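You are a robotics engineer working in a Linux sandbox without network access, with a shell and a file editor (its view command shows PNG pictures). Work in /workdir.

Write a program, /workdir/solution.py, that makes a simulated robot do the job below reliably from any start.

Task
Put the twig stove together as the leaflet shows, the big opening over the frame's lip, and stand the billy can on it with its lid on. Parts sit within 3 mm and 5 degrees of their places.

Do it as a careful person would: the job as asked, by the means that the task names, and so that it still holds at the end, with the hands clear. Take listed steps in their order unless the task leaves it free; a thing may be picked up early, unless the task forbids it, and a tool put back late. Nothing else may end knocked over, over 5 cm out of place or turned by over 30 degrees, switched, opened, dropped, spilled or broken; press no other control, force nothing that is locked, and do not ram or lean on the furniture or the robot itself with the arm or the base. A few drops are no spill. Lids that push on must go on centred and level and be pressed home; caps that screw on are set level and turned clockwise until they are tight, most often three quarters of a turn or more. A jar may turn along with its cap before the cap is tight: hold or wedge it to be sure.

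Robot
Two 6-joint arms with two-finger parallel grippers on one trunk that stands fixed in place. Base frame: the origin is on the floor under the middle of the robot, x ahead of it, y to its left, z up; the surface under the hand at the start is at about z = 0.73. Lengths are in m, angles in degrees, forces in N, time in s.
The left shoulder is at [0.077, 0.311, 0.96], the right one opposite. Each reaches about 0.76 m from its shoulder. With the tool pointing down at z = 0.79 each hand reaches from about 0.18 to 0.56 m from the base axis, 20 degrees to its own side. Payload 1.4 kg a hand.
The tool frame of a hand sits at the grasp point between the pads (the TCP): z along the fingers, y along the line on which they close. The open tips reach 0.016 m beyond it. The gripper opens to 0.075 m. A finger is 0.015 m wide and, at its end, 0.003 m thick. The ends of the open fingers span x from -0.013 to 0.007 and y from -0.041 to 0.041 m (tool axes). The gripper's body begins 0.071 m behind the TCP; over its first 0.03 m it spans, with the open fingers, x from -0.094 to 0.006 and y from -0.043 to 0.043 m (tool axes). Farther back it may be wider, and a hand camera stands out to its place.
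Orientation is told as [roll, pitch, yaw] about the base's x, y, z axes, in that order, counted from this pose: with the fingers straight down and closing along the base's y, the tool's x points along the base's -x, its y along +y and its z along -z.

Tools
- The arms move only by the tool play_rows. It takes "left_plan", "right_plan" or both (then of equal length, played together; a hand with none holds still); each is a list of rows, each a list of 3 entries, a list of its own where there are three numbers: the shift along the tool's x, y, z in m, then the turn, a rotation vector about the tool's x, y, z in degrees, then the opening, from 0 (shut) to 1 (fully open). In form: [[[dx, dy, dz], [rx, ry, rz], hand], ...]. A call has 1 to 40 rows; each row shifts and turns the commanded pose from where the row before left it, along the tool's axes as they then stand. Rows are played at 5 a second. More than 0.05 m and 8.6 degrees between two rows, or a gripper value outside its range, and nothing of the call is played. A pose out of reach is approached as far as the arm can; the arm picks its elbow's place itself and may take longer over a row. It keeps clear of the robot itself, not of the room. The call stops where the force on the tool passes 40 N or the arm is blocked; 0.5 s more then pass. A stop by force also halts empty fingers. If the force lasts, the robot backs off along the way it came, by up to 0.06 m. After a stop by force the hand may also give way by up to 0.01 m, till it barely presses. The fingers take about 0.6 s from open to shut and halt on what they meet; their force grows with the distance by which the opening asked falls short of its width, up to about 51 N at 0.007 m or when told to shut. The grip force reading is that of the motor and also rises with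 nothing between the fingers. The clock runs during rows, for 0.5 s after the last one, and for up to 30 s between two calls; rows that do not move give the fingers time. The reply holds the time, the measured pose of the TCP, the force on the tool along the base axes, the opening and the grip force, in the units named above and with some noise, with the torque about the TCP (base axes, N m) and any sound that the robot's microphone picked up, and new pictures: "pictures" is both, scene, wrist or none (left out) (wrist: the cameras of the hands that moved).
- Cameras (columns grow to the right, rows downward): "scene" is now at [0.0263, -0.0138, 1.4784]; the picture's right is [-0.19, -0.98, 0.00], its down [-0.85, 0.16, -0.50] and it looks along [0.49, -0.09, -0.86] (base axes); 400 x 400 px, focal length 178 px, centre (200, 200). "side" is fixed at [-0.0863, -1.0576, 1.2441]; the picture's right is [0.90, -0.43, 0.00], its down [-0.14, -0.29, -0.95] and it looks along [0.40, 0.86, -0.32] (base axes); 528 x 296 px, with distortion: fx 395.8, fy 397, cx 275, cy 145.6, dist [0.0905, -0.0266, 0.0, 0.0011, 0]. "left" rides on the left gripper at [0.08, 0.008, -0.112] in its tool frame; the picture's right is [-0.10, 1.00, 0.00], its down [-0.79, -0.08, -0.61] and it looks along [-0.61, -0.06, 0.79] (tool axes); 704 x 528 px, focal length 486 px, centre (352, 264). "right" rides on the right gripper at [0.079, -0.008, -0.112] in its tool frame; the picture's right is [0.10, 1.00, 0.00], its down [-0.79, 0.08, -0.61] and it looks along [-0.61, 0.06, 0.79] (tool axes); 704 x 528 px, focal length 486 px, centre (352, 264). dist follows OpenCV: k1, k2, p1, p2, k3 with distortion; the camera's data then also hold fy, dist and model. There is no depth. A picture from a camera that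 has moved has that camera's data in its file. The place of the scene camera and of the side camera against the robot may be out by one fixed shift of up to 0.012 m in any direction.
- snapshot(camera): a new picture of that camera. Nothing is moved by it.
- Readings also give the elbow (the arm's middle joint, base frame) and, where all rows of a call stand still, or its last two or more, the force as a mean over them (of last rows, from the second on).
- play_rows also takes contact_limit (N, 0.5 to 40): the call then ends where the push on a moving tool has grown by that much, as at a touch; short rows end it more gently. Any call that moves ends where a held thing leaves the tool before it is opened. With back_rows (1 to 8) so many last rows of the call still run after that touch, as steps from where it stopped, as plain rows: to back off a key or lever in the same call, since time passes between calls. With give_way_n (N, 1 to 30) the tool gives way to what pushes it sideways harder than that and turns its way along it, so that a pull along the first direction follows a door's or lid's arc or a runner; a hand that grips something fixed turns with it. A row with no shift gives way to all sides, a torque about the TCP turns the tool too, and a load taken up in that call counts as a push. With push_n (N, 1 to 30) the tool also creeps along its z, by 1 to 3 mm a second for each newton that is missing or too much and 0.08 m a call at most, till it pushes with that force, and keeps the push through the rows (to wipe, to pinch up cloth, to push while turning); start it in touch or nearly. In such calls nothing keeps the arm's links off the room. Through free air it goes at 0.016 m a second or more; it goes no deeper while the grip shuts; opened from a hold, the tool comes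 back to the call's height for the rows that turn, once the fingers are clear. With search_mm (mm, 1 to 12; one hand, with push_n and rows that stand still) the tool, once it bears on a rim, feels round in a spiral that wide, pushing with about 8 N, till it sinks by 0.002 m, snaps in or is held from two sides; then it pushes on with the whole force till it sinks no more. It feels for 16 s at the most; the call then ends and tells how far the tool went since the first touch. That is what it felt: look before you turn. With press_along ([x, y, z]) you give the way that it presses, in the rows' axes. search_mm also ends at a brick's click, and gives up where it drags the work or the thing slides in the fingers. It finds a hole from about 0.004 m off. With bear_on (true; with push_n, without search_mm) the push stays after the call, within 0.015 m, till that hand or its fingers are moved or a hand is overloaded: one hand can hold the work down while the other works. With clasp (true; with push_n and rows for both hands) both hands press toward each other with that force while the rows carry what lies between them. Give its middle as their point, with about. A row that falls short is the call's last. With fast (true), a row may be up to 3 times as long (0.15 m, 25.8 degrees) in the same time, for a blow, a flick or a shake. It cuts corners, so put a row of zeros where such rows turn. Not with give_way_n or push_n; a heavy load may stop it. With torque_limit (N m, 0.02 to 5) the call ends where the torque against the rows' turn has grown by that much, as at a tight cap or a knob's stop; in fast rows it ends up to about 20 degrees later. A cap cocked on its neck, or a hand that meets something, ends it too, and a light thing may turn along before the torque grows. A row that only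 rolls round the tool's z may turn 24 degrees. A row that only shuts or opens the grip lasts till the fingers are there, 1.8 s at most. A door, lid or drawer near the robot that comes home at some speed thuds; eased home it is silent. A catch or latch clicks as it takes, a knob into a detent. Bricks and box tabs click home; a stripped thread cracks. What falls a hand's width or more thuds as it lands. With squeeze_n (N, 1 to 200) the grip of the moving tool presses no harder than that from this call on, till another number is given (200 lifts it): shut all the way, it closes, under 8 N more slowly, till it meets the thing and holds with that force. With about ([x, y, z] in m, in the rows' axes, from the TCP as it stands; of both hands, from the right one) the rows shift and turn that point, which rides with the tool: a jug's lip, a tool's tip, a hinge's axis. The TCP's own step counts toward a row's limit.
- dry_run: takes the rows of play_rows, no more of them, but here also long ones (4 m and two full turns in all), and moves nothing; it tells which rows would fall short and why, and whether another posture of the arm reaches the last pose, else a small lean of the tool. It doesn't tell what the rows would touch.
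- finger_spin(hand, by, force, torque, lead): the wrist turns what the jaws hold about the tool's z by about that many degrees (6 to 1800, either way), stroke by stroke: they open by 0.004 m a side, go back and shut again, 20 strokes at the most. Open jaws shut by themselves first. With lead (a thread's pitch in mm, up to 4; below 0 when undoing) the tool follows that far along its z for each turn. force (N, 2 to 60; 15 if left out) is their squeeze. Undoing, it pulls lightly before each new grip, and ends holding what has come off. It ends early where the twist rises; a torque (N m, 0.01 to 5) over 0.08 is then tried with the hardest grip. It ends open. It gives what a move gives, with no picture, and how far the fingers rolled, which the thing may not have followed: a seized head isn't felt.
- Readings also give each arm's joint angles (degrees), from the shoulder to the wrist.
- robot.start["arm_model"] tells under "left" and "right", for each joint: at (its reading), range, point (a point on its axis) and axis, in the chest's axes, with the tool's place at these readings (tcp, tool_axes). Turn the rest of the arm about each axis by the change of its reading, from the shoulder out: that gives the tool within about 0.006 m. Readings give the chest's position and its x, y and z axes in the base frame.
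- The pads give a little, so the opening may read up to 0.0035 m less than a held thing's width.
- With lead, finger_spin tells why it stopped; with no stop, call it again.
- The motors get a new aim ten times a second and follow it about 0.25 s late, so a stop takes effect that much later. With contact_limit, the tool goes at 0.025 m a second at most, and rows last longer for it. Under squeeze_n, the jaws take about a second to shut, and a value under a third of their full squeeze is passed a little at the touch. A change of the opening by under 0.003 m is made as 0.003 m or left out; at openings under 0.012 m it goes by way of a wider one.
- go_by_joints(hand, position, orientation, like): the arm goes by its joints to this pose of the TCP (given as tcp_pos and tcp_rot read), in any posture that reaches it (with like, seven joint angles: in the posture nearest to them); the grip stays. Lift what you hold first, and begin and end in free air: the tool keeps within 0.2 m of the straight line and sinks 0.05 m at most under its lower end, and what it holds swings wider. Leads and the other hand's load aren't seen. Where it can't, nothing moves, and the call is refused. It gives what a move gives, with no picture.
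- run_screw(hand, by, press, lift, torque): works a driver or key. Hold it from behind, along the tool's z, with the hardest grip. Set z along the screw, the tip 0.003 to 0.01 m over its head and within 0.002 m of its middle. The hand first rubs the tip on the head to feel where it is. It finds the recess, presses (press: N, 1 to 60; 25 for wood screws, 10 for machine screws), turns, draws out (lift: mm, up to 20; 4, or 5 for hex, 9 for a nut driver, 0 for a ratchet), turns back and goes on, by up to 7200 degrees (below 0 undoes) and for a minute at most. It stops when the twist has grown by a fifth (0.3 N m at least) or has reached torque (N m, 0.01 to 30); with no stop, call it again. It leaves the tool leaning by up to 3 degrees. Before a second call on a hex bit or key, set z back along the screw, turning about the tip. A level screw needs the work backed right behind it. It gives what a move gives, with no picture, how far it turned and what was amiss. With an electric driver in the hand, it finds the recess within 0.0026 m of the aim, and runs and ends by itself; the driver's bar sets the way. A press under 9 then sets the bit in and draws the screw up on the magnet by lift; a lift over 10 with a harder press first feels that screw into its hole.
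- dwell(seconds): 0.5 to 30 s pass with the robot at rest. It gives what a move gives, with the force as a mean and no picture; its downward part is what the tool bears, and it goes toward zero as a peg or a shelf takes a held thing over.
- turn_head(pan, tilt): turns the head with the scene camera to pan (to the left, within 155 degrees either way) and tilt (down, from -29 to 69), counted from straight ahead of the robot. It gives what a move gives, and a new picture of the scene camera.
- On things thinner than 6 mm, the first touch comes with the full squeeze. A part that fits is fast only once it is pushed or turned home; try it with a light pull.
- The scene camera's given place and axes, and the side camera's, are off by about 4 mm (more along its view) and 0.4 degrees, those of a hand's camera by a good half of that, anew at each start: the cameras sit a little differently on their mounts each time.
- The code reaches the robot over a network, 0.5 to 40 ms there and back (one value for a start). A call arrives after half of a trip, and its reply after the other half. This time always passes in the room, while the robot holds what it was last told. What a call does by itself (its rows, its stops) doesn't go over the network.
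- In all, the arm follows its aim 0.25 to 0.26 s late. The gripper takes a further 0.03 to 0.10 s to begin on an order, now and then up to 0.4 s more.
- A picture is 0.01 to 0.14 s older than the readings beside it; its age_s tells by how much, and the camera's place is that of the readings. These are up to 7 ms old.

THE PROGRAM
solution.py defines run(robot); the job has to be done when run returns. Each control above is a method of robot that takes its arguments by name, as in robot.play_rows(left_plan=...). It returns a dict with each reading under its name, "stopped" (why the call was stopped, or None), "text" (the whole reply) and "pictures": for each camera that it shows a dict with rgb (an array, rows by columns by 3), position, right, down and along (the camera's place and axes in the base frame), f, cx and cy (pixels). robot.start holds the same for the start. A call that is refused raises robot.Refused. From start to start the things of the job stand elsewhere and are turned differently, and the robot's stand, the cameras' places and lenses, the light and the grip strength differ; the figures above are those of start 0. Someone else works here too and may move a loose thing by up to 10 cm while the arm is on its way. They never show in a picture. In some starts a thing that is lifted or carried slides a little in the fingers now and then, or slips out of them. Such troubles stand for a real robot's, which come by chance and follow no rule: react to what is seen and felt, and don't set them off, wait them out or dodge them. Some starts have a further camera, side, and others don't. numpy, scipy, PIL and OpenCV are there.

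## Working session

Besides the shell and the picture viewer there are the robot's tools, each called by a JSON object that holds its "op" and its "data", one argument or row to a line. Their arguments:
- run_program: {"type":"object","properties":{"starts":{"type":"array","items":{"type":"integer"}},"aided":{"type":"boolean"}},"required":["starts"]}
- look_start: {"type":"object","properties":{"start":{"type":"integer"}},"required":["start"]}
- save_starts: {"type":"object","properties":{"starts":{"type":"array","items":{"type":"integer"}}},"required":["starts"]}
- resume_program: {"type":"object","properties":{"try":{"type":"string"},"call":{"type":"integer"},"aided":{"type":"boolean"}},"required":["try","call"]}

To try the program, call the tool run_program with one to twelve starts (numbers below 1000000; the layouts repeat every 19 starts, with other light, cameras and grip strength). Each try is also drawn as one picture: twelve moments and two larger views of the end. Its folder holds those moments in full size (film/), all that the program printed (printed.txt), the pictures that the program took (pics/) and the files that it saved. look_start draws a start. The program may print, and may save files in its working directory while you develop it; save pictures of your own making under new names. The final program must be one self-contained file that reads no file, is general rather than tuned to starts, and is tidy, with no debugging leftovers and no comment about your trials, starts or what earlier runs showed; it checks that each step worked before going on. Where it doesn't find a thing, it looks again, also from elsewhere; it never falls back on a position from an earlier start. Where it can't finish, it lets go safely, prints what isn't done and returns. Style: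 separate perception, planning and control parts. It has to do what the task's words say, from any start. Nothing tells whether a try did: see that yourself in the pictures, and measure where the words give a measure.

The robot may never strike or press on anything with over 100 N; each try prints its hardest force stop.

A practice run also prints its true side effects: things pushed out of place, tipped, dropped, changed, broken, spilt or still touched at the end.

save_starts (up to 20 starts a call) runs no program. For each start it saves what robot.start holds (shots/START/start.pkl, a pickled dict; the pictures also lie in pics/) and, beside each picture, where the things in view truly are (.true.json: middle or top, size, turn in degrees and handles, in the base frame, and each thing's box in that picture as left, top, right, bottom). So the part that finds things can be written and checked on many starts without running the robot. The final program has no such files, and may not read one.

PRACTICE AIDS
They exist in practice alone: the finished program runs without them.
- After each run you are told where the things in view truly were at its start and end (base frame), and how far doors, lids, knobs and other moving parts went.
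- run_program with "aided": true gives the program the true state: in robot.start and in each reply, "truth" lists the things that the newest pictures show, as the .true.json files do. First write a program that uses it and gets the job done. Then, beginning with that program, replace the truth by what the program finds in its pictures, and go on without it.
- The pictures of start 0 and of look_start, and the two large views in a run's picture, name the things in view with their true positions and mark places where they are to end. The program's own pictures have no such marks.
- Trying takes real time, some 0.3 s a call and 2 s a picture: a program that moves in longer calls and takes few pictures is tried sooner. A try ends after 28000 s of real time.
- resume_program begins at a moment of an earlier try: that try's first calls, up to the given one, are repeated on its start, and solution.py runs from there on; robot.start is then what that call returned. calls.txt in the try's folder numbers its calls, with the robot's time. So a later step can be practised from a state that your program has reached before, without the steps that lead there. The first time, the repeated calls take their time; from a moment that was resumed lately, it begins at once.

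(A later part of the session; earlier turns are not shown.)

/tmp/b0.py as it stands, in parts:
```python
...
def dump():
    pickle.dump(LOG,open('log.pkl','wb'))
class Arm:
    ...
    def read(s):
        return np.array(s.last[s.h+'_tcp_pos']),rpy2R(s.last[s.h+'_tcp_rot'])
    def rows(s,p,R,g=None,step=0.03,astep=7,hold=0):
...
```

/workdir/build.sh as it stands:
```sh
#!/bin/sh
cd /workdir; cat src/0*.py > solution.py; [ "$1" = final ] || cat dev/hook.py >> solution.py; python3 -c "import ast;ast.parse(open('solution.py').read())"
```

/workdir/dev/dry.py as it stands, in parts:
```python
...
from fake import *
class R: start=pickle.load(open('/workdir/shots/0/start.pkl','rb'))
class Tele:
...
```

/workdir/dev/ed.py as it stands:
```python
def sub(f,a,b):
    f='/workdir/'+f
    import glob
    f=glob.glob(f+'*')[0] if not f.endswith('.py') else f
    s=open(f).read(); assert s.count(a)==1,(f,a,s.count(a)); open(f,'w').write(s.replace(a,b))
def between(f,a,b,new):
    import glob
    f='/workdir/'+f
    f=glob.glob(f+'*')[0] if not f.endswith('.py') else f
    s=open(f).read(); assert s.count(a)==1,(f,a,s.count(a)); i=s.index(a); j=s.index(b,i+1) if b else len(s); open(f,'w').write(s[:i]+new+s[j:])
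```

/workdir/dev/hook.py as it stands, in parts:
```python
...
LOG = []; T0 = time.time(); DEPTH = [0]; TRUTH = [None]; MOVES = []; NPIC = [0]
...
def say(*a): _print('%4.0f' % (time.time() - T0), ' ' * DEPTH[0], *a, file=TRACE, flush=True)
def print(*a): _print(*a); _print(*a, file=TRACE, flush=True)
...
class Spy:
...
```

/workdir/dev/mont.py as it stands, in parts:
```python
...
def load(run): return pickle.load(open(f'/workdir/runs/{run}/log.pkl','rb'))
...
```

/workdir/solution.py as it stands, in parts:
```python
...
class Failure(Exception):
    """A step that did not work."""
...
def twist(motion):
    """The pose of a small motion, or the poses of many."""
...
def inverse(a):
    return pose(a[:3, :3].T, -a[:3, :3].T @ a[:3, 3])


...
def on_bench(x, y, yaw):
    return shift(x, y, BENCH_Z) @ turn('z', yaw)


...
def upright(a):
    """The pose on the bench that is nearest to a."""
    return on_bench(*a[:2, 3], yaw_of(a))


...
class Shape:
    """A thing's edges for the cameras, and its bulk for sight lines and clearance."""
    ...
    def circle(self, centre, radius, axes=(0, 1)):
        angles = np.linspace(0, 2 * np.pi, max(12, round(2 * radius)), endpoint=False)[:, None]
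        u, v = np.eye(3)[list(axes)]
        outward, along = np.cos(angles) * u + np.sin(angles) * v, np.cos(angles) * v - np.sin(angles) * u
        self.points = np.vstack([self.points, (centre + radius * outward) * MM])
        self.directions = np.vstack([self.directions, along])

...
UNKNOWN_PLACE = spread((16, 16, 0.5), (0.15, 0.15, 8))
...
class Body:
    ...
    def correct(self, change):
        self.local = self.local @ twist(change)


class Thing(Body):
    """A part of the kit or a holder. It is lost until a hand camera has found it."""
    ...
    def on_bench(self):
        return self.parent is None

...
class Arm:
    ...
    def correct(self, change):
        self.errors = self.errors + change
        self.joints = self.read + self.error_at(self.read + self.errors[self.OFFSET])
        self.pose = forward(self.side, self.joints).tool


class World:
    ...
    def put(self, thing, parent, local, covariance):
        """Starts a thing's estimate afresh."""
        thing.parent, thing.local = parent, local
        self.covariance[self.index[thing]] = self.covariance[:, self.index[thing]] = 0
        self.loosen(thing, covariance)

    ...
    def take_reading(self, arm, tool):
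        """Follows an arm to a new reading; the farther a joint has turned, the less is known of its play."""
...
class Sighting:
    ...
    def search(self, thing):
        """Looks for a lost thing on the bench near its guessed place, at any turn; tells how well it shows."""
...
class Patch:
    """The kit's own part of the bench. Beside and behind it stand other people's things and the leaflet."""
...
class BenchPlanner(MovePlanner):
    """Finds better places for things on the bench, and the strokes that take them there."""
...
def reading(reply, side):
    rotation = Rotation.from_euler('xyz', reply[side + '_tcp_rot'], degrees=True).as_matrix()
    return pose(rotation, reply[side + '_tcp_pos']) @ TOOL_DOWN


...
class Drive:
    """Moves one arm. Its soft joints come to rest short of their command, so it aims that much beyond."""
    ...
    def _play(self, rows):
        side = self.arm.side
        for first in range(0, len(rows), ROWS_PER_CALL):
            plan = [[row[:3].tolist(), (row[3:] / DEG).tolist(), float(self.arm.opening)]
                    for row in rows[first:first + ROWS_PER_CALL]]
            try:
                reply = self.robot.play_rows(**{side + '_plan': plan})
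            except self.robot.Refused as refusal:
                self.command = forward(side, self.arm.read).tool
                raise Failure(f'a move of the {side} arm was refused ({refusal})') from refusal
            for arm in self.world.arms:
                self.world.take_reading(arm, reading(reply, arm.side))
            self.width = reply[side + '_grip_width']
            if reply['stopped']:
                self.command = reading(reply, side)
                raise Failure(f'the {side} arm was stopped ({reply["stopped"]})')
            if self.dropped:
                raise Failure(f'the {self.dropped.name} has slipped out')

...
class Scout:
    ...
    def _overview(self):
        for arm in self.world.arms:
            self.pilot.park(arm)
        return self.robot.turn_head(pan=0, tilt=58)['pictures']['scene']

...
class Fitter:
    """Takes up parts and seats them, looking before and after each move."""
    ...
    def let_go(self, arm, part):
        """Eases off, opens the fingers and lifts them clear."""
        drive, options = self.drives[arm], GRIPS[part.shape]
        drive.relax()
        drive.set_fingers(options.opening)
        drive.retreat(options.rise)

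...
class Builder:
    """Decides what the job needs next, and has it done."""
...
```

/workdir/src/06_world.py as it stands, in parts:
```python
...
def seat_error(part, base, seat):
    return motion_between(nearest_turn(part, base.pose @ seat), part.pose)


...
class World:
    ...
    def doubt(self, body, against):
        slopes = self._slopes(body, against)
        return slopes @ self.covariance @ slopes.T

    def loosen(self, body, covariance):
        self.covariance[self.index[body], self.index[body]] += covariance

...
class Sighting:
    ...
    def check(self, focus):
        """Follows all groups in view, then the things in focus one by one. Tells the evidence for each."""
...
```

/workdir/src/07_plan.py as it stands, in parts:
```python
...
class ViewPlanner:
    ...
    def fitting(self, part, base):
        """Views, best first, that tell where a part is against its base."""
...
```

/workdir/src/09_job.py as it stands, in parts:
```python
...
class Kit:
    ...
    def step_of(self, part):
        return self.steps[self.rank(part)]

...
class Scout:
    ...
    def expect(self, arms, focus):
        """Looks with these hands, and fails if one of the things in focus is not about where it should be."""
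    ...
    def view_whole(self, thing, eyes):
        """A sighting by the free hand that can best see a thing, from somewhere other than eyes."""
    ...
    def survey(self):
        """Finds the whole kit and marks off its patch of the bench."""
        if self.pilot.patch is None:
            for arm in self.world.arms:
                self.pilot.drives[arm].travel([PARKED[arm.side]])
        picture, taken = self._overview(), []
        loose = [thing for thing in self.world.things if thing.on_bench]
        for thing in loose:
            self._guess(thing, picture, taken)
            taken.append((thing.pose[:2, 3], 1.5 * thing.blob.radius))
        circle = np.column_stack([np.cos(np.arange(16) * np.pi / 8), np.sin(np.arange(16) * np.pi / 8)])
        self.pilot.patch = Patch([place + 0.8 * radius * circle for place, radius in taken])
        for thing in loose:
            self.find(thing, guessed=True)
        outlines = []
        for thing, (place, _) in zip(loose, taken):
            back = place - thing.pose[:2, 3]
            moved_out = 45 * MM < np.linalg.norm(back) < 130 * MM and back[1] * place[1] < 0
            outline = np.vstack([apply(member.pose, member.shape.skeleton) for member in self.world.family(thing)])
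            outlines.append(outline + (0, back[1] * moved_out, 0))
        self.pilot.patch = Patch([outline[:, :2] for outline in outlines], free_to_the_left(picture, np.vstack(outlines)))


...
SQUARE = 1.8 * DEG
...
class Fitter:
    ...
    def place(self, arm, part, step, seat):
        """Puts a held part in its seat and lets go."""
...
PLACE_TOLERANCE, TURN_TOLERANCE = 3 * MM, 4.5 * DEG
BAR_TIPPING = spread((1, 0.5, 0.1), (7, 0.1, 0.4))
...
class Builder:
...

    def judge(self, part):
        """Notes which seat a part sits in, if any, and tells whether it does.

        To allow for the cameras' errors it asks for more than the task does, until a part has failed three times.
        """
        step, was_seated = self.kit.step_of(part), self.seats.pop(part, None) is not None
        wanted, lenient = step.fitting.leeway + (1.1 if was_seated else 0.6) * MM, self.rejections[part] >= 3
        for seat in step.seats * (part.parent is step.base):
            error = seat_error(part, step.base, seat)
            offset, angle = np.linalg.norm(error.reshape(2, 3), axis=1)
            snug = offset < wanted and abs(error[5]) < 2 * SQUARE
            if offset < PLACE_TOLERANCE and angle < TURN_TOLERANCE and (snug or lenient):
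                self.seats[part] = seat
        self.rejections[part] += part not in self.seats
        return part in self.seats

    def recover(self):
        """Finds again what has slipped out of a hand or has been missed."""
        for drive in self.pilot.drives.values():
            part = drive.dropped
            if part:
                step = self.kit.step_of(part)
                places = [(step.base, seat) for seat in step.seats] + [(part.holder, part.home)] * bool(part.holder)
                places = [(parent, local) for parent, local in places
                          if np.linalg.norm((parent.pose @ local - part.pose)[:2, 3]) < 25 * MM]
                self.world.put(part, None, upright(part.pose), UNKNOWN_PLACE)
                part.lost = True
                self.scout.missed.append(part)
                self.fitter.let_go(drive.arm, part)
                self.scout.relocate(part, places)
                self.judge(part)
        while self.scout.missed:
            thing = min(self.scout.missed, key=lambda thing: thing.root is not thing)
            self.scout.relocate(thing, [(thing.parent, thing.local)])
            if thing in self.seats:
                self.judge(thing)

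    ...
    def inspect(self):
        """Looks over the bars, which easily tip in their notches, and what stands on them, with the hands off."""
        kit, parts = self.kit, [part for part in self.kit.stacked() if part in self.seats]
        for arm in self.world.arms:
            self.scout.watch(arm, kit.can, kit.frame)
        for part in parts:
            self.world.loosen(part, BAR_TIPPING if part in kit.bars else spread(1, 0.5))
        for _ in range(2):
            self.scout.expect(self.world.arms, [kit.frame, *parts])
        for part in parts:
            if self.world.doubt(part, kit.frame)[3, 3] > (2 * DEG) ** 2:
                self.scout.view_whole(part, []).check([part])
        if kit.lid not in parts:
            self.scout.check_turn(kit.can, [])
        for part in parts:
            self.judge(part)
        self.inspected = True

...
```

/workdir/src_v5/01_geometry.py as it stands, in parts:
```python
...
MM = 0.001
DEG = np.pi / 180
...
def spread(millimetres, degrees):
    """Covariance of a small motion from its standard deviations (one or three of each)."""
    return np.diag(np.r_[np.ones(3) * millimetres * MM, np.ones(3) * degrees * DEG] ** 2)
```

```bash
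cd /workdir/dev; cat > e8.py <<'E'
from ed import *
sub('src/09',"moved_out = 45 * MM < np.linalg.norm(back) < 130 * MM and back[1] * place[1] < 0","moved_left = 45 * MM < np.linalg.norm(back) < 130 * MM and back[1] < 0 < place[1]")
sub('src/09',"back[1] * moved_out","back[1] * moved_left")
between('src/09',"    def judge(self, part):","    def recover(self):",'''    def seat_of(self, part):
        """The seat that a part sits in, if any.

        To allow for the cameras' errors it asks for more than the task does, until a part has failed three times.
        """
        step, lenient = self.kit.step_of(part), self.rejections[part] >= 3
        wanted = step.fitting.leeway + (1.1 if part in self.seats else 0.6) * MM
        for seat in step.seats * (part.parent is step.base):
            error = seat_error(part, step.base, seat)
            offset, angle = np.linalg.norm(error.reshape(2, 3), axis=1)
            snug = offset < wanted and abs(error[5]) < 2 * SQUARE
            if offset < PLACE_TOLERANCE and angle < TURN_TOLERANCE and (snug or lenient):
                return seat
        return None

    def judge(self, part):
        """Notes whether a part is seated, and tells so."""
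        self.seats[part] = self.seat_of(part)
        if self.seats[part] is None:
            del self.seats[part]
            self.rejections[part] += 1
        return part in self.seats

''')
between('src/09',"        for part in parts:\n            self.world.loosen(part, BAR_TIPPING","        if kit.lid not in parts:","""        shifts = {part: BAR_TIPPING if part in kit.bars else spread(1, 0.5) for part in parts}
        for part in parts:
            self.world.loosen(part, shifts[part])
        for _ in range(2):
            self.scout.expect(self.world.arms, [kit.frame, *parts])
        for part in parts:
            eyes = []
            while len(eyes) < 2 and (self.seat_of(part) is None or self.world.doubt(part, kit.frame)[3, 3] > (2 * DEG) ** 2):
                self.world.loosen(part, shifts[part])
                self.scout.view_whole(part, eyes).check([part])
""")
E
PYTHONPATH=. python3 e8.py; cd ..; ./build.sh; python3 - <<'E'
import json,glob
d=json.load(open(glob.glob('/workdir/shots/10/pics/*scene*.true.json')[0]))
L=d if isinstance(d,list) else d.get('things',d)
for x in L[:30]: print({k:v for k,v in x.items() if k!='box'})
E
ls runs/021_start10 runs/021_start10/film; cat dev/mont.py
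```

```text
{'name': 'stove frame', 'centre': [0.582, -0.027, 0.78], 'size': [0.124, 0.16, 0.1], 'yaw': 27.0, 'tilt': 0, 'foot_top_z': [0.73, 0.83]}
{'name': 'fire grate', 'centre': [0.369, -0.161, 0.749], 'size': [0.098, 0.098, 0.038], 'yaw': -81.0, 'tilt': 0, 'foot_top_z': [0.73, 0.768]}
{'name': 'feed plate', 'centre': [0.379, 0.176, 0.786], 'size': [0.099, 0.002, 0.1], 'yaw': -82.0, 'tilt': 2, 'foot_top_z': [0.736, 0.836]}
{'name': 'vent plate', 'centre': [0.429, 0.183, 0.786], 'size': [0.099, 0.002, 0.1], 'yaw': -82.0, 'tilt': 2, 'foot_top_z': [0.736, 0.836]}
{'name': 'vent plate', 'centre': [0.478, 0.19, 0.786], 'size': [0.099, 0.002, 0.1], 'yaw': -82.0, 'tilt': 2, 'foot_top_z': [0.736, 0.836]}
{'name': 'vent plate', 'centre': [0.528, 0.196, 0.786], 'size': [0.099, 0.002, 0.1], 'yaw': -82.0, 'tilt': 2, 'foot_top_z': [0.736, 0.836]}
{'name': 'pot bar', 'centre': [0.386, -0.017, 0.747], 'size': [0.128, 0.002, 0.03], 'yaw': -91.0, 'tilt': 0, 'foot_top_z': [0.732, 0.762]}
{'name': 'pot bar', 'centre': [0.428, -0.018, 0.747], 'size': [0.128, 0.002, 0.03], 'yaw': -91.0, 'tilt': 0, 'foot_top_z': [0.732, 0.762]}
{'name': 'billy can', 'centre': [0.505, -0.258, 0.764], 'size': [0.129, 0.088, 0.068], 'yaw': -92.0, 'tilt': 0, 'foot_top_z': [0.73, 0.798]}
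{'name': 'billy lid', 'centre': [0.375, -0.319, 0.745], 'size': [0.09, 0.09, 0.03], 'yaw': 33.0, 'tilt': 0, 'foot_top_z': [0.73, 0.76]}
{'name': 'flower head', 'centre': [0.357, 0.475, 0.738], 'size': [0.033, 0.033, 0.015], 'yaw': -86.0, 'tilt': 0, 'foot_top_z': [0.73, 0.745]}
{'name': 'flower head', 'centre': [0.357, 0.41, 0.738], 'size': [0.033, 0.033, 0.015], 'yaw': -95.0, 'tilt': 0, 'foot_top_z': [0.73, 0.745]}
{'name': 'bar rest', 'centre': [0.407, -0.017, 0.738], 'size': [0.08, 0.07, 0.016], 'yaw': -91.0, 'tilt': 0, 'foot_top_z': [0.73, 0.746]}
{'name': 'flower head', 'centre': [0.42, 0.475, 0.738], 'size': [0.033, 0.033, 0.015], 'yaw': 93.0, 'tilt': 0, 'foot_top_z': [0.73, 0.745]}
{'name': 'flower head', 'centre': [0.42, 0.41, 0.738], 'size': [0.033, 0.033, 0.015], 'yaw': -86.0, 'tilt': 0, 'foot_top_z': [0.73, 0.745]}
{'name': 'cell tray', 'centre': [0.405, 0.615, 0.739], 'size': [0.17, 0.13, 0.018], 'yaw': -92.0, 'tilt': 0, 'foot_top_z': [0.73, 0.748]}
runs/021_start10:
calls.txt
film
film.png
log.pkl
pics
printed.txt
solution.py
trace.txt

runs/021_start10/film:
00_0s.png
01_12s.png
02_41s.png
03_82s.png
04_102s.png
05_136s.png
06_161s.png
07_204s.png
08_247s.png
09_290s.png
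10_371s.png
11_435s.png
import pickle,sys,cv2,numpy as np
def load(run): return pickle.load(open(f'/workdir/runs/{run}/log.pkl','rb'))
def grid(ims,n):
    h=max(i.shape[0] for i in ims);w=max(i.shape[1] for i in ims)
    ims=[cv2.copyMakeBorder(i,0,h-i.shape[0],0,w-i.shape[1],0) for i in ims]
    while len(ims)%n: ims.append(np.zeros_like(ims[0]))
    return np.vstack([np.hstack(ims[i:i+n]) for i in range(0,len(ims),n)])
def bright(im,g=0.65): return (255*(im/255.)**g).astype(np.uint8)
def pics(L,key=''):
    out=[]
    for tag,r in L:
        if tag.startswith(key):
            for c,p in r['pictures'].items(): out.append((tag,c,p,r))
    return out
def save(im,f='a'): cv2.imwrite(f'/workdir/v/{f}.png',np.ascontiguousarray(im[...,::-1]))
```

```bash
cd /workdir; cat > dev/hook2.py <<'E'

# ---- drop tests: a sheet is let fall on purpose; the state can be saved and taken up again ----
import json, os, re
CFG = json.load(open('/workdir/dev/cfg.json'))
START = int(re.search(r'start(\d+)', os.getcwd()).group(1))
CALLS = [0]; PICKED = []; ARMED = [None]; BUILDER = [None]
def dump_state(B, name='state.pkl'):
    W, K = B.world, B.kit; bodies = list(W.index)
    seat_id = lambda p, q: next(k for k, s in enumerate(K.step_of(p).seats) if s is q)
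    pickle.dump(dict(cov=W.covariance, calls=CALLS[0],
        arms=[dict(read=a.read, errors=a.errors, opening=a.opening, mount=a.mount, tool=a.tool.local, camera=a.camera.local, lens=a.lens,
                   drive={k: v for k, v in vars(B.pilot.drives[a]).items() if k in ('command', 'aim', 'bias', 'width')}) for a in W.arms],
        things=[(None if t.parent is None else bodies.index(t.parent), t.local, t.lost, t.home) for t in K.things],
        seats={K.things.index(p): seat_id(p, q) for p, q in B.seats.items()}, patch=PATCH[0]), open(name, 'wb'))
    say('STATE saved at call', CALLS[0])
def load_state(B, path):
    S = pickle.load(open(path, 'rb')); W, K = B.world, B.kit; bodies = list(W.index)
    W.covariance[:] = S['cov']
    for a, s in zip(W.arms, S['arms']):
        a.read, a.errors, a.opening, a.mount, a.tool.local, a.camera.local, a.lens = (s[k] for k in ('read', 'errors', 'opening', 'mount', 'tool', 'camera', 'lens'))
        a.correct(0); vars(B.pilot.drives[a]).update(s['drive'])
    for t, (p, local, lost, home) in zip(K.things, S['things']):
        t.parent, t.local, t.lost, t.home = None if p is None else bodies[p], local, lost, home
    for p, k in S['seats'].items(): B.seats[K.things[p]] = K.step_of(K.things[p]).seats[k]
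    B.pilot.patch = Patch(*S['patch']); B.planner = BenchPlanner(W, B.pilot.patch)
PATCH = [None]; _pi = Patch.__init__
def pi(self, *a): PATCH[0] = a; _pi(self, *a)
Patch.__init__ = pi
_ga = Spy.__getattr__
def ga(self, n):
    g = _ga(self, n)
    def h(**k): CALLS[0] += 1; return g(**k)
    return h
Spy.__getattr__ = ga
_bi = Builder.__init__
def bi(self, robot):
    BUILDER[0] = self
    if CFG.get('resume'):
        start = robot.start; robot.start = pickle.load(open('/workdir/shots/0/start.pkl', 'rb')); _bi(self, robot); robot.start = start
        load_state(self, CFG['resume'][str(START)])
    else: _bi(self, robot)
Builder.__init__ = bi
_pk = Fitter.pick
def pk(self, arm, part, grip):
    _pk(self, arm, part, grip)
    if part.shape.sheet and part not in PICKED:
        PICKED.append(part); plan = CFG.get('drops', {}).get(str(START))
        if plan and plan[0] == len(PICKED) - 1 and not CFG.get('resume'): ARMED[0] = (arm, plan[1])
Fitter.pick = pk
_pl = Drive._play
def pl(self, rows):
    if ARMED[0] and ARMED[0][0] is self.arm and len(rows) > 8:
        k = ARMED[0][1]; ARMED[0] = None; side = self.arm.side; say('DROP at row', k)
        plan = [[r[:3].tolist(), (r[3:] / DEG).tolist(), 0.0 if i < k else 0.13] for i, r in enumerate(rows[:k + 2])]
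        self.robot.play_rows(**{side + '_plan': plan})
        reply = self.robot.play_rows(**{side + '_plan': [[[0, 0, 0], [0, 0, 0], 0.0]] * 3})
        for r in rows[k + 2:][::-1]: self.command = self.command @ inverse(twist(r))
        self.world.take_reading(self.arm, reading(reply, side)); self.width = reply[side + '_grip_width']; self.aim = self.arm.joints
        dump_state(BUILDER[0])
        if CFG.get('look'): look_round(BUILDER[0], self)
        raise Failure('dropped on purpose')
    try: _pl(self, rows)
    except Failure:
        if self.dropped and not os.path.exists('state.pkl'): dump_state(BUILDER[0])
        raise
Drive._play = pl
def look_round(B, drive):
    part = drive.dropped; middle = (part.pose + part.holder.pose @ part.home) / 2
    B.world.put(part, None, upright(part.pose), UNKNOWN_PLACE); part.lost = True
    B.fitter.let_go(drive.arm, part)
    disc = Shape(); disc.circle((0, 0, 0), 130); disc.circle((0, 0, 30), 60)
    area = Thing('area', disc, None); area.local = on_bench(*middle[:2, 3], 0); eyes = []
    for _ in range(5):
        B.scout.view_whole(area, eyes).check([]); LOG[-1]['area'] = area.local; LOG[-1]['part'] = B.kit.things.index(part)
    B.scout._overview()
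    say('TRUTH', [(x['name'], x['centre'], x['yaw'], x['tilt']) for x in TRUTH[0] if ('plate' in x['name'] or 'bar' in x['name'])])
    raise SystemError('done')
E
cat > build.sh <<'E'
#!/bin/sh
cd /workdir; cat src/0*.py > solution.py; [ "$1" = final ] || cat dev/hook.py >> solution.py; [ "$1" = drop ] && cat dev/hook2.py >> solution.py; python3 -c "import ast;ast.parse(open('solution.py').read())"
E
echo '{"look":1,"drops":{"100":[0,2],"101":[0,4],"102":[1,1],"103":[1,3],"104":[2,2],"105":[2,4],"106":[3,2],"107":[3,3],"108":[4,2],"109":[4,4],"110":[5,1],"111":[5,3]}}' > dev/cfg.json; ./build.sh drop
```

```text
(no output)
```

{"op": "run_program", "data": {
  "starts": [100,101,102,103,104,105,106,107,108,109,110,111],
  "aided": true
}}

```text
start 100: the program ran to its end; ended at 234 s after 120 calls; force stops 0; side effects: none; picture: runs/022_start100/film.png
truly, at the start (base frame, m): stove frame middle [0.578, -0.037, 0.78], turned 129.0 degrees; fire grate middle [0.401, -0.109, 0.749], turned -88.0 degrees; feed plate middle [0.481, 0.231, 0.786], turned -80.0 degrees; vent plate middle [0.53, 0.24, 0.786], turned -80.0 degrees; vent plate middle [0.579, 0.249, 0.786], turned -80.0 degrees; vent plate middle [0.629, 0.258, 0.786], turned -80.0 degrees; pot bar middle [0.349, 0.046, 0.747], turned -95.0 degrees; pot bar middle [0.391, 0.042, 0.747], turned -95.0 degrees; billy can middle [0.555, -0.24, 0.764], turned -106.0 degrees; billy lid middle [0.406, -0.256, 0.745], turned 93.0 degrees; flower head middle [0.357, 0.46, 0.738], turned -95.0 degrees; flower head middle [0.357, 0.525, 0.738], turned -86.0 degrees; flower head middle [0.42, 0.46, 0.738], turned -86.0 degrees; flower head middle [0.42, 0.525, 0.738], turned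 93.0 degrees; flower head middle [0.483, 0.46, 0.738], turned 93.0 degrees; flower head middle [0.483, 0.525, 0.738], turned -95.0 degrees
truly, at the end (base frame, m): stove frame middle [0.54, 0.004, 0.78], turned 104.0 degrees; fire grate middle [0.524, -0.001, 0.761], turned -77.0 degrees; feed plate middle [0.462, 0.198, 0.786], turned -70.0 degrees; vent plate middle [0.509, 0.216, 0.786], turned -70.0 degrees; vent plate middle [0.557, 0.242, 0.757], turned -70.0 degrees; vent plate middle [0.61, 0.251, 0.786], turned -70.0 degrees; pot bar middle [0.349, 0.046, 0.747], turned -95.0 degrees; pot bar middle [0.391, 0.042, 0.747], turned -95.0 degrees; billy can middle [0.555, -0.24, 0.764], turned -106.0 degrees; billy lid middle [0.406, -0.256, 0.745], turned 93.0 degrees; flower head middle [0.357, 0.46, 0.738], turned -95.0 degrees; flower head middle [0.357, 0.525, 0.738], turned -86.0 degrees; flower head middle [0.42, 0.46, 0.738], turned -86.0 degrees; flower head middle [0.42, 0.525, 0.738], turned 93.0 degrees; flower head middle [0.483, 0.46, 0.738], turned 93.0 degrees; flower head middle [0.483, 0.525, 0.738], turned -95.0 degrees
Traceback (most recent call last):
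  File "solution.py", line 2429, in run
    try: _run(Spy(robot))
         ~~~~^^^^^^^^^^^^
  File "solution.py", line 2297, in run
    builder.build()
    ~~~~~~~~~~~~~^^
  File "solution.py", line 2277, in build
    attempt(self.advance)
    ~~~~~~~^^^^^^^^^^^^^^
  File "solution.py", line 2087, in attempt
    action(*arguments)
    ~~~~~~^^^^^^^^^^^^
  File "solution.py", line 2435, in adv
    try: _adv(self)
         ~~~~^^^^^^
  File "solution.py", line 2271, in advance
    self.work_on(self.open_steps())
    ~~~~~~~~~~~~^^^^^^^^^^^^^^^^^^^
  File "solution.py", line 2237, in work_on
    self.fitter.place(move.arm, move.part, step, move.seat)
    ~~~~~~~~~~~~~~~~~^^^^^^^^^^^^^^^^^^^^^^^^^^^^^^^^^^^^^^
  File "solution.py", line 2321, in g
    r = f(self, *a, **k)
  File "solution.py", line 2036, in place
    way_down = self.pilot.hover(arm, base.pose @ seat @ inverse(part.local), step.fitting.depth + HOVER, 0.0)
  File "solution.py", line 2321, in g
    r = f(self, *a, **k)
  File "solution.py", line 1727, in hover
    self.travel(arm, joints[0 if slack[0] > 3 else 1 if slack[1] > 3 else 2], opening)
    ~~~~~~~~~~~^^^^^^^^^^^^^^^^^^^^^^^^^^^^^^^^^^^^^^^^^^^^^^^^^^^^^^^^^^^^^^^^^^^^^^^
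  File "solution.py", line 1717, in travel
    if not self.try_route(arm, goal, opening):
           ~~~~~~~~~~~~~~^^^^^^^^^^^^^^^^^^^^
  File "solution.py", line 1707, in try_route
    self.drives[arm].travel(route)
    ~~~~~~~~~~~~~~~~~~~~~~~^^^^^^^
  File "solution.py", line 1593, in travel
    self.follow(path, pace)
    ~~~~~~~~~~~^^^^^^^^^^^^
  File "solution.py", line 2409, in f
    _f(self, path, pace, touching); MOVES.append(dict(b, q1=self.arm.read, c1=backward(self.arm.side, self.command)[0], pic=NPIC[0], reply=REPLY[0]))
    ~~^^^^^^^^^^^^^^^^^^^^^^^^^^^^
  File "solution.py", line 1583, in follow
    self._play(rows + [np.zeros(6)])
    ~~~~~~~~~~^^^^^^^^^^^^^^^^^^^^^^
  File "solution.py", line 2497, in pl
    if CFG.get('look'): look_round(BUILDER[0], self)
                        ~~~~~~~~~~^^^^^^^^^^^^^^^^^^
  File "solution.py", line 2514, in look_round
    raise SystemError('done')
SystemError: done

start 101: the program ran to its end; ended at 331 s after 156 calls; force stops 0; side effects: none; picture: runs/022_start101/film.png
truly, at the start (base frame, m): stove frame middle [0.532, -0.053, 0.78], turned -80.0 degrees; fire grate middle [0.375, -0.254, 0.749], turned 66.0 degrees; feed plate middle [0.474, 0.194, 0.786], turned -128.0 degrees; vent plate middle [0.513, 0.163, 0.786], turned -128.0 degrees; vent plate middle [0.552, 0.132, 0.786], turned -128.0 degrees; vent plate middle [0.592, 0.102, 0.786], turned -128.0 degrees; pot bar middle [0.354, -0.079, 0.747], turned -79.0 degrees; pot bar middle [0.395, -0.071, 0.747], turned -79.0 degrees; billy can middle [0.511, -0.249, 0.764], turned -91.0 degrees; billy lid middle [0.479, -0.394, 0.745], turned 77.0 degrees; flower head middle [0.307, 0.425, 0.738], turned -86.0 degrees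; flower head middle [0.307, 0.36, 0.738], turned -95.0 degrees; bar rest middle [0.374, -0.075, 0.738], turned -79.0 degrees; flower head middle [0.37, 0.425, 0.738], turned 93.0 degrees; flower head middle [0.37, 0.36, 0.738], turned -86.0 degrees; cell tray middle [0.355, 0.565, 0.739], turned -92.0 degrees
truly, at the end (base frame, m): stove frame middle [0.53, -0.085, 0.78], turned -56.0 degrees; fire grate middle [0.546, -0.075, 0.761], turned 124.0 degrees; feed plate middle [0.476, 0.201, 0.786], turned -136.0 degrees; vent plate middle [0.51, 0.165, 0.786], turned -136.0 degrees; vent plate middle [0.528, 0.145, 0.791], turned -136.0 degrees; vent plate middle [0.58, 0.093, 0.786], turned -136.0 degrees; pot bar middle [0.354, -0.079, 0.747], turned -79.0 degrees; pot bar middle [0.395, -0.071, 0.747], turned -79.0 degrees; billy can middle [0.511, -0.249, 0.764], turned -91.0 degrees; billy lid middle [0.479, -0.394, 0.745], turned 77.0 degrees; flower head middle [0.307, 0.425, 0.738], turned -86.0 degrees; flower head middle [0.307, 0.36, 0.738], turned -95.0 degrees; flower head middle [0.37, 0.425, 0.738], turned 93.0 degrees; flower head middle [0.37, 0.36, 0.738], turned -86.0 degrees; flower head middle [0.433, 0.425, 0.738], turned -95.0 degrees; flower head middle [0.433, 0.36, 0.738], turned 93.0 degrees
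Traceback (most recent call last):
  File "solution.py", line 2429, in run
    try: _run(Spy(robot))
         ~~~~^^^^^^^^^^^^
  File "solution.py", line 2297, in run
    builder.build()
    ~~~~~~~~~~~~~^^
  File "solution.py", line 2277, in build
    attempt(self.advance)
    ~~~~~~~^^^^^^^^^^^^^^
  File "solution.py", line 2087, in attempt
    action(*arguments)
    ~~~~~~^^^^^^^^^^^^
  File "solution.py", line 2435, in adv
    try: _adv(self)
         ~~~~^^^^^^
  File "solution.py", line 2271, in advance
    self.work_on(self.open_steps())
    ~~~~~~~~~~~~^^^^^^^^^^^^^^^^^^^
  File "solution.py", line 2237, in work_on
    self.fitter.place(move.arm, move.part, step, move.seat)
    ~~~~~~~~~~~~~~~~~^^^^^^^^^^^^^^^^^^^^^^^^^^^^^^^^^^^^^^
  File "solution.py", line 2321, in g
    r = f(self, *a, **k)
  File "solution.py", line 2036, in place
    way_down = self.pilot.hover(arm, base.pose @ seat @ inverse(part.local), step.fitting.depth + HOVER, 0.0)
  File "solution.py", line 2321, in g
    r = f(self, *a, **k)
  File "solution.py", line 1727, in hover
    self.travel(arm, joints[0 if slack[0] > 3 else 1 if slack[1] > 3 else 2], opening)
    ~~~~~~~~~~~^^^^^^^^^^^^^^^^^^^^^^^^^^^^^^^^^^^^^^^^^^^^^^^^^^^^^^^^^^^^^^^^^^^^^^^
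  File "solution.py", line 1717, in travel
    if not self.try_route(arm, goal, opening):
           ~~~~~~~~~~~~~~^^^^^^^^^^^^^^^^^^^^
  File "solution.py", line 1707, in try_route
    self.drives[arm].travel(route)
    ~~~~~~~~~~~~~~~~~~~~~~~^^^^^^^
  File "solution.py", line 1593, in travel
    self.follow(path, pace)
    ~~~~~~~~~~~^^^^^^^^^^^^
  File "solution.py", line 2409, in f
    _f(self, path, pace, touching); MOVES.append(dict(b, q1=self.arm.read, c1=backward(self.arm.side, self.command)[0], pic=NPIC[0], reply=REPLY[0]))
    ~~^^^^^^^^^^^^^^^^^^^^^^^^^^^^
  File "solution.py", line 1583, in follow
    self._play(rows + [np.zeros(6)])
    ~~~~~~~~~~^^^^^^^^^^^^^^^^^^^^^^
  File "solution.py", line 2497, in pl
    if CFG.get('look'): look_round(BUILDER[0], self)
                        ~~~~~~~~~~^^^^^^^^^^^^^^^^^^
  File "solution.py", line 2514, in look_round
    raise SystemError('done')
SystemError: done

start 102: the program ran to its end; ended at 311 s after 145 calls; force stops 0; side effects: none; picture: runs/022_start102/film.png
truly, at the start (base frame, m): stove frame middle [0.528, 0.004, 0.78], turned -146.0 degrees; fire grate middle [0.431, -0.194, 0.749], turned -66.0 degrees; feed plate middle [0.425, 0.195, 0.786], turned -87.0 degrees; vent plate middle [0.475, 0.198, 0.786], turned -87.0 degrees; vent plate middle [0.525, 0.2, 0.786], turned -87.0 degrees; vent plate middle [0.575, 0.203, 0.786], turned -87.0 degrees; pot bar middle [0.305, 0.003, 0.747], turned -79.0 degrees; pot bar middle [0.346, 0.012, 0.747], turned -79.0 degrees; billy can middle [0.589, -0.193, 0.764], turned 174.0 degrees; billy lid middle [0.44, -0.324, 0.745], turned 5.0 degrees; flower head middle [0.307, 0.475, 0.738], turned -86.0 degrees; flower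 head middle [0.307, 0.41, 0.738], turned -95.0 degrees; bar rest middle [0.325, 0.008, 0.738], turned -79.0 degrees; flower head middle [0.37, 0.475, 0.738], turned 93.0 degrees; flower head middle [0.37, 0.41, 0.738], turned -86.0 degrees; cell tray middle [0.355, 0.615, 0.739], turned -92.0 degrees
truly, at the end (base frame, m): stove frame middle [0.459, 0.029, 0.78], turned 177.0 degrees; fire grate middle [0.457, 0.01, 0.761], turned -3.0 degrees; feed plate middle [0.423, 0.195, 0.786], turned -87.0 degrees; vent plate middle [0.475, 0.198, 0.786], turned -88.0 degrees; vent plate middle [0.456, -0.041, 0.792], turned -3.0 degrees; vent plate middle [0.527, 0.192, 0.753], turned -88.0 degrees; pot bar middle [0.305, 0.003, 0.747], turned -79.0 degrees; pot bar middle [0.346, 0.012, 0.747], turned -79.0 degrees; billy can middle [0.589, -0.193, 0.764], turned 174.0 degrees; billy lid middle [0.44, -0.324, 0.745], turned 5.0 degrees; flower head middle [0.307, 0.41, 0.738], turned -95.0 degrees; flower head middle [0.307, 0.475, 0.738], turned -86.0 degrees; flower head middle [0.37, 0.41, 0.738], turned -86.0 degrees; flower head middle [0.37, 0.475, 0.738], turned 93.0 degrees; flower head middle [0.433, 0.475, 0.738], turned -95.0 degrees; drier end middle [0.542, 0.448, 0.828], turned 90.0 degrees
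Traceback (most recent call last):
  File "solution.py", line 2429, in run
    try: _run(Spy(robot))
         ~~~~^^^^^^^^^^^^
  File "solution.py", line 2297, in run
    builder.build()
    ~~~~~~~~~~~~~^^
  File "solution.py", line 2277, in build
    attempt(self.advance)
    ~~~~~~~^^^^^^^^^^^^^^
  File "solution.py", line 2087, in attempt
    action(*arguments)
    ~~~~~~^^^^^^^^^^^^
  File "solution.py", line 2435, in adv
    try: _adv(self)
         ~~~~^^^^^^
  File "solution.py", line 2271, in advance
    self.work_on(self.open_steps())
    ~~~~~~~~~~~~^^^^^^^^^^^^^^^^^^^
  File "solution.py", line 2237, in work_on
    self.fitter.place(move.arm, move.part, step, move.seat)
    ~~~~~~~~~~~~~~~~~^^^^^^^^^^^^^^^^^^^^^^^^^^^^^^^^^^^^^^
  File "solution.py", line 2321, in g
    r = f(self, *a, **k)
  File "solution.py", line 2036, in place
    way_down = self.pilot.hover(arm, base.pose @ seat @ inverse(part.local), step.fitting.depth + HOVER, 0.0)
  File "solution.py", line 2321, in g
    r = f(self, *a, **k)
  File "solution.py", line 1727, in hover
    self.travel(arm, joints[0 if slack[0] > 3 else 1 if slack[1] > 3 else 2], opening)
    ~~~~~~~~~~~^^^^^^^^^^^^^^^^^^^^^^^^^^^^^^^^^^^^^^^^^^^^^^^^^^^^^^^^^^^^^^^^^^^^^^^
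  File "solution.py", line 1717, in travel
    if not self.try_route(arm, goal, opening):
           ~~~~~~~~~~~~~~^^^^^^^^^^^^^^^^^^^^
  File "solution.py", line 1707, in try_route
    self.drives[arm].travel(route)
    ~~~~~~~~~~~~~~~~~~~~~~~^^^^^^^
  File "solution.py", line 1593, in travel
    self.follow(path, pace)
    ~~~~~~~~~~~^^^^^^^^^^^^
  File "solution.py", line 2409, in f
    _f(self, path, pace, touching); MOVES.append(dict(b, q1=self.arm.read, c1=backward(self.arm.side, self.command)[0], pic=NPIC[0], reply=REPLY[0]))
    ~~^^^^^^^^^^^^^^^^^^^^^^^^^^^^
  File "solution.py", line 1583, in follow
    self._play(rows + [np.zeros(6)])
    ~~~~~~~~~~^^^^^^^^^^^^^^^^^^^^^^
  File "solution.py", line 2497, in pl
    if CFG.get('look'): look_round(BUILDER[0], self)
                        ~~~~~~~~~~^^^^^^^^^^^^^^^^^^
  File "solution.py", line 2514, in look_round
    raise SystemError('done')
SystemError: done

start 103: the program ran to its end; ended at 372 s after 174 calls; force stops 0; side effects: none; picture: runs/022_start103/film.png
truly, at the start (base frame, m): stove frame middle [0.493, 0.111, 0.78], turned -88.0 degrees; fire grate middle [0.361, -0.056, 0.749], turned -21.0 degrees; feed plate middle [0.371, 0.32, 0.786], turned -101.0 degrees; vent plate middle [0.421, 0.311, 0.786], turned -101.0 degrees; vent plate middle [0.47, 0.302, 0.786], turned -101.0 degrees; vent plate middle [0.519, 0.292, 0.786], turned -101.0 degrees; pot bar middle [0.323, 0.147, 0.747], turned -107.0 degrees; pot bar middle [0.363, 0.134, 0.747], turned -107.0 degrees; billy can middle [0.496, -0.14, 0.764], turned 80.0 degrees; billy lid middle [0.359, -0.212, 0.745], turned 77.0 degrees; bar rest middle [0.343, 0.14, 0.738], turned -107.0 degrees; plate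 holder middle [0.447, 0.306, 0.741], turned -101.0 degrees; flower head middle [0.307, 0.51, 0.738], turned -95.0 degrees; flower head middle [0.37, 0.51, 0.738], turned -86.0 degrees; drier end middle [0.542, 0.492, 0.828], turned -90.0 degrees; flower head middle [0.433, 0.51, 0.738], turned 93.0 degrees
truly, at the end (base frame, m): stove frame middle [0.479, 0.096, 0.78], turned -62.0 degrees; fire grate middle [0.494, 0.105, 0.761], turned 119.0 degrees; feed plate middle [0.371, 0.32, 0.786], turned -101.0 degrees; vent plate middle [0.42, 0.311, 0.786], turned -101.0 degrees; vent plate middle [0.54, 0.129, 0.792], turned 118.0 degrees; vent plate middle [0.563, 0.242, 0.745], turned -106.0 degrees; pot bar middle [0.323, 0.147, 0.747], turned -107.0 degrees; pot bar middle [0.363, 0.134, 0.747], turned -107.0 degrees; billy can middle [0.496, -0.14, 0.764], turned 80.0 degrees; billy lid middle [0.359, -0.212, 0.745], turned 77.0 degrees; flower head middle [0.307, 0.51, 0.738], turned -95.0 degrees; flower head middle [0.37, 0.51, 0.738], turned -86.0 degrees; flower head middle [0.307, 0.575, 0.738], turned -86.0 degrees; flower head middle [0.37, 0.575, 0.738], turned 93.0 degrees; flower head middle [0.433, 0.51, 0.738], turned 93.0 degrees; drier end middle [0.542, 0.492, 0.828], turned -90.0 degrees
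Setback: the left arm was stopped (stopped in row 8 (left hand): the held thing left the tool; the commanded pose is now the measured one).
Traceback (most recent call last):
  File "solution.py", line 2429, in run
    try: _run(Spy(robot))
         ~~~~^^^^^^^^^^^^
  File "solution.py", line 2297, in run
    builder.build()
    ~~~~~~~~~~~~~^^
  File "solution.py", line 2277, in build
    attempt(self.advance)
    ~~~~~~~^^^^^^^^^^^^^^
  File "solution.py", line 2087, in attempt
    action(*arguments)
    ~~~~~~^^^^^^^^^^^^
  File "solution.py", line 2435, in adv
    try: _adv(self)
         ~~~~^^^^^^
  File "solution.py", line 2271, in advance
    self.work_on(self.open_steps())
    ~~~~~~~~~~~~^^^^^^^^^^^^^^^^^^^
  File "solution.py", line 2237, in work_on
    self.fitter.place(move.arm, move.part, step, move.seat)
    ~~~~~~~~~~~~~~~~~^^^^^^^^^^^^^^^^^^^^^^^^^^^^^^^^^^^^^^
  File "solution.py", line 2321, in g
    r = f(self, *a, **k)
  File "solution.py", line 2036, in place
    way_down = self.pilot.hover(arm, base.pose @ seat @ inverse(part.local), step.fitting.depth + HOVER, 0.0)
  File "solution.py", line 2321, in g
    r = f(self, *a, **k)
  File "solution.py", line 1727, in hover
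    self.travel(arm, joints[0 if slack[0] > 3 else 1 if slack[1] > 3 else 2], opening)
    ~~~~~~~~~~~^^^^^^^^^^^^^^^^^^^^^^^^^^^^^^^^^^^^^^^^^^^^^^^^^^^^^^^^^^^^^^^^^^^^^^^
  File "solution.py", line 1717, in travel
    if not self.try_route(arm, goal, opening):
           ~~~~~~~~~~~~~~^^^^^^^^^^^^^^^^^^^^
  File "solution.py", line 1707, in try_route
    self.drives[arm].travel(route)
    ~~~~~~~~~~~~~~~~~~~~~~~^^^^^^^
  File "solution.py", line 1593, in travel
    self.follow(path, pace)
    ~~~~~~~~~~~^^^^^^^^^^^^
  File "solution.py", line 2409, in f
    _f(self, path, pace, touching); MOVES.append(dict(b, q1=self.arm.read, c1=backward(self.arm.side, self.command)[0], pic=NPIC[0], reply=REPLY[0]))
    ~~^^^^^^^^^^^^^^^^^^^^^^^^^^^^
  File "solution.py", line 1583, in follow
    self._play(rows + [np.zeros(6)])
    ~~~~~~~~~~^^^^^^^^^^^^^^^^^^^^^^
  File "solution.py", line 2497, in pl
    if CFG.get('look'): look_round(BUILDER[0], self)
                        ~~~~~~~~~~^^^^^^^^^^^^^^^^^^
  File "solution.py", line 2514, in look_round
    raise SystemError('done')
SystemError: done

start 104: the program ran to its end; ended at 392 s after 203 calls; force stops 0; side effects: none; picture: runs/022_start104/film.png
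truly, at the start (base frame, m): stove frame middle [0.499, -0.004, 0.78], turned -87.0 degrees; fire grate middle [0.356, -0.158, 0.749], turned 22.0 degrees; feed plate middle [0.408, 0.182, 0.786], turned -81.0 degrees; vent plate middle [0.458, 0.19, 0.786], turned -81.0 degrees; vent plate middle [0.507, 0.198, 0.786], turned -81.0 degrees; vent plate middle [0.556, 0.205, 0.786], turned -81.0 degrees; pot bar middle [0.305, 0.164, 0.747], turned -96.0 degrees; pot bar middle [0.346, 0.159, 0.747], turned -96.0 degrees; billy can middle [0.524, -0.159, 0.764], turned 18.0 degrees; billy lid middle [0.392, -0.325, 0.745], turned 114.0 degrees; bar rest middle [0.325, 0.162, 0.738], turned -96.0 degrees; plate holder middle [0.484, 0.194, 0.741], turned -81.0 degrees; flower head middle [0.307, 0.46, 0.738], turned -95.0 degrees; flower head middle [0.37, 0.46, 0.738], turned -86.0 degrees; drier end middle [0.542, 0.442, 0.828], turned -90.0 degrees; flower head middle [0.433, 0.46, 0.738], turned 93.0 degrees
truly, at the end (base frame, m): stove frame middle [0.391, 0.011, 0.78], turned -87.0 degrees; fire grate middle [0.408, 0.011, 0.761], turned -87.0 degrees; feed plate middle [0.406, 0.183, 0.786], turned -82.0 degrees; vent plate middle [0.46, 0.015, 0.792], turned -87.0 degrees; vent plate middle [0.465, 0.155, 0.753], turned -81.0 degrees; vent plate middle [0.412, -0.04, 0.792], turned 4.0 degrees; pot bar middle [0.305, 0.164, 0.747], turned -96.0 degrees; pot bar middle [0.346, 0.159, 0.747], turned -96.0 degrees; billy can middle [0.524, -0.159, 0.764], turned 18.0 degrees; billy lid middle [0.392, -0.325, 0.745], turned 114.0 degrees; flower head middle [0.307, 0.46, 0.738], turned -95.0 degrees; flower head middle [0.307, 0.525, 0.738], turned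 -86.0 degrees; flower head middle [0.37, 0.46, 0.738], turned -86.0 degrees; flower head middle [0.37, 0.525, 0.738], turned 93.0 degrees; flower head middle [0.433, 0.46, 0.738], turned 93.0 degrees; flower head middle [0.433, 0.525, 0.738], turned -95.0 degrees
Traceback (most recent call last):
  File "solution.py", line 2429, in run
    try: _run(Spy(robot))
         ~~~~^^^^^^^^^^^^
  File "solution.py", line 2297, in run
    builder.build()
    ~~~~~~~~~~~~~^^
  File "solution.py", line 2277, in build
    attempt(self.advance)
    ~~~~~~~^^^^^^^^^^^^^^
  File "solution.py", line 2087, in attempt
    action(*arguments)
    ~~~~~~^^^^^^^^^^^^
  File "solution.py", line 2435, in adv
    try: _adv(self)
         ~~~~^^^^^^
  File "solution.py", line 2271, in advance
    self.work_on(self.open_steps())
    ~~~~~~~~~~~~^^^^^^^^^^^^^^^^^^^
  File "solution.py", line 2237, in work_on
    self.fitter.place(move.arm, move.part, step, move.seat)
    ~~~~~~~~~~~~~~~~~^^^^^^^^^^^^^^^^^^^^^^^^^^^^^^^^^^^^^^
  File "solution.py", line 2321, in g
    r = f(self, *a, **k)
  File "solution.py", line 2036, in place
    way_down = self.pilot.hover(arm, base.pose @ seat @ inverse(part.local), step.fitting.depth + HOVER, 0.0)
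  File "solution.py", line 2321, in g
    r = f(self, *a, **k)
  File "solution.py", line 1727, in hover
    self.travel(arm, joints[0 if slack[0] > 3 else 1 if slack[1] > 3 else 2], opening)
    ~~~~~~~~~~~^^^^^^^^^^^^^^^^^^^^^^^^^^^^^^^^^^^^^^^^^^^^^^^^^^^^^^^^^^^^^^^^^^^^^^^
  File "solution.py", line 1717, in travel
    if not self.try_route(arm, goal, opening):
           ~~~~~~~~~~~~~~^^^^^^^^^^^^^^^^^^^^
  File "solution.py", line 1707, in try_route
    self.drives[arm].travel(route)
    ~~~~~~~~~~~~~~~~~~~~~~~^^^^^^^
  File "solution.py", line 1593, in travel
    self.follow(path, pace)
    ~~~~~~~~~~~^^^^^^^^^^^^
  File "solution.py", line 2409, in f
    _f(self, path, pace, touching); MOVES.append(dict(b, q1=self.arm.read, c1=backward(self.arm.side, self.command)[0], pic=NPIC[0], reply=REPLY[0]))
    ~~^^^^^^^^^^^^^^^^^^^^^^^^^^^^
  File "solution.py", line 1583, in follow
    self._play(rows + [np.zeros(6)])
    ~~~~~~~~~~^^^^^^^^^^^^^^^^^^^^^^
  File "solution.py", line 2497, in pl
    if CFG.get('look'): look_round(BUILDER[0], self)
                        ~~~~~~~~~~^^^^^^^^^^^^^^^^^^
  File "solution.py", line 2514, in look_round
    raise SystemError('done')
SystemError: done

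start 105: the program ran to its end; ended at 359 s after 182 calls; force stops 0; side effects: none; picture: runs/022_start105/film.png
truly, at the start (base frame, m): stove frame middle [0.582, -0.027, 0.78], turned 27.0 degrees; fire grate middle [0.369, -0.161, 0.749], turned -81.0 degrees; feed plate middle [0.379, 0.176, 0.786], turned -82.0 degrees; vent plate middle [0.429, 0.183, 0.786], turned -82.0 degrees; vent plate middle [0.478, 0.19, 0.786], turned -82.0 degrees; vent plate middle [0.528, 0.196, 0.786], turned -82.0 degrees; pot bar middle [0.386, -0.017, 0.747], turned -91.0 degrees; pot bar middle [0.428, -0.018, 0.747], turned -91.0 degrees; billy can middle [0.505, -0.258, 0.764], turned -92.0 degrees; billy lid middle [0.375, -0.319, 0.745], turned 33.0 degrees; flower head middle [0.357, 0.475, 0.738], turned -86.0 degrees; flower head middle [0.357, 0.41, 0.738], turned -95.0 degrees; bar rest middle [0.407, -0.017, 0.738], turned -91.0 degrees; flower head middle [0.42, 0.475, 0.738], turned 93.0 degrees; flower head middle [0.42, 0.41, 0.738], turned -86.0 degrees; cell tray middle [0.405, 0.615, 0.739], turned -92.0 degrees
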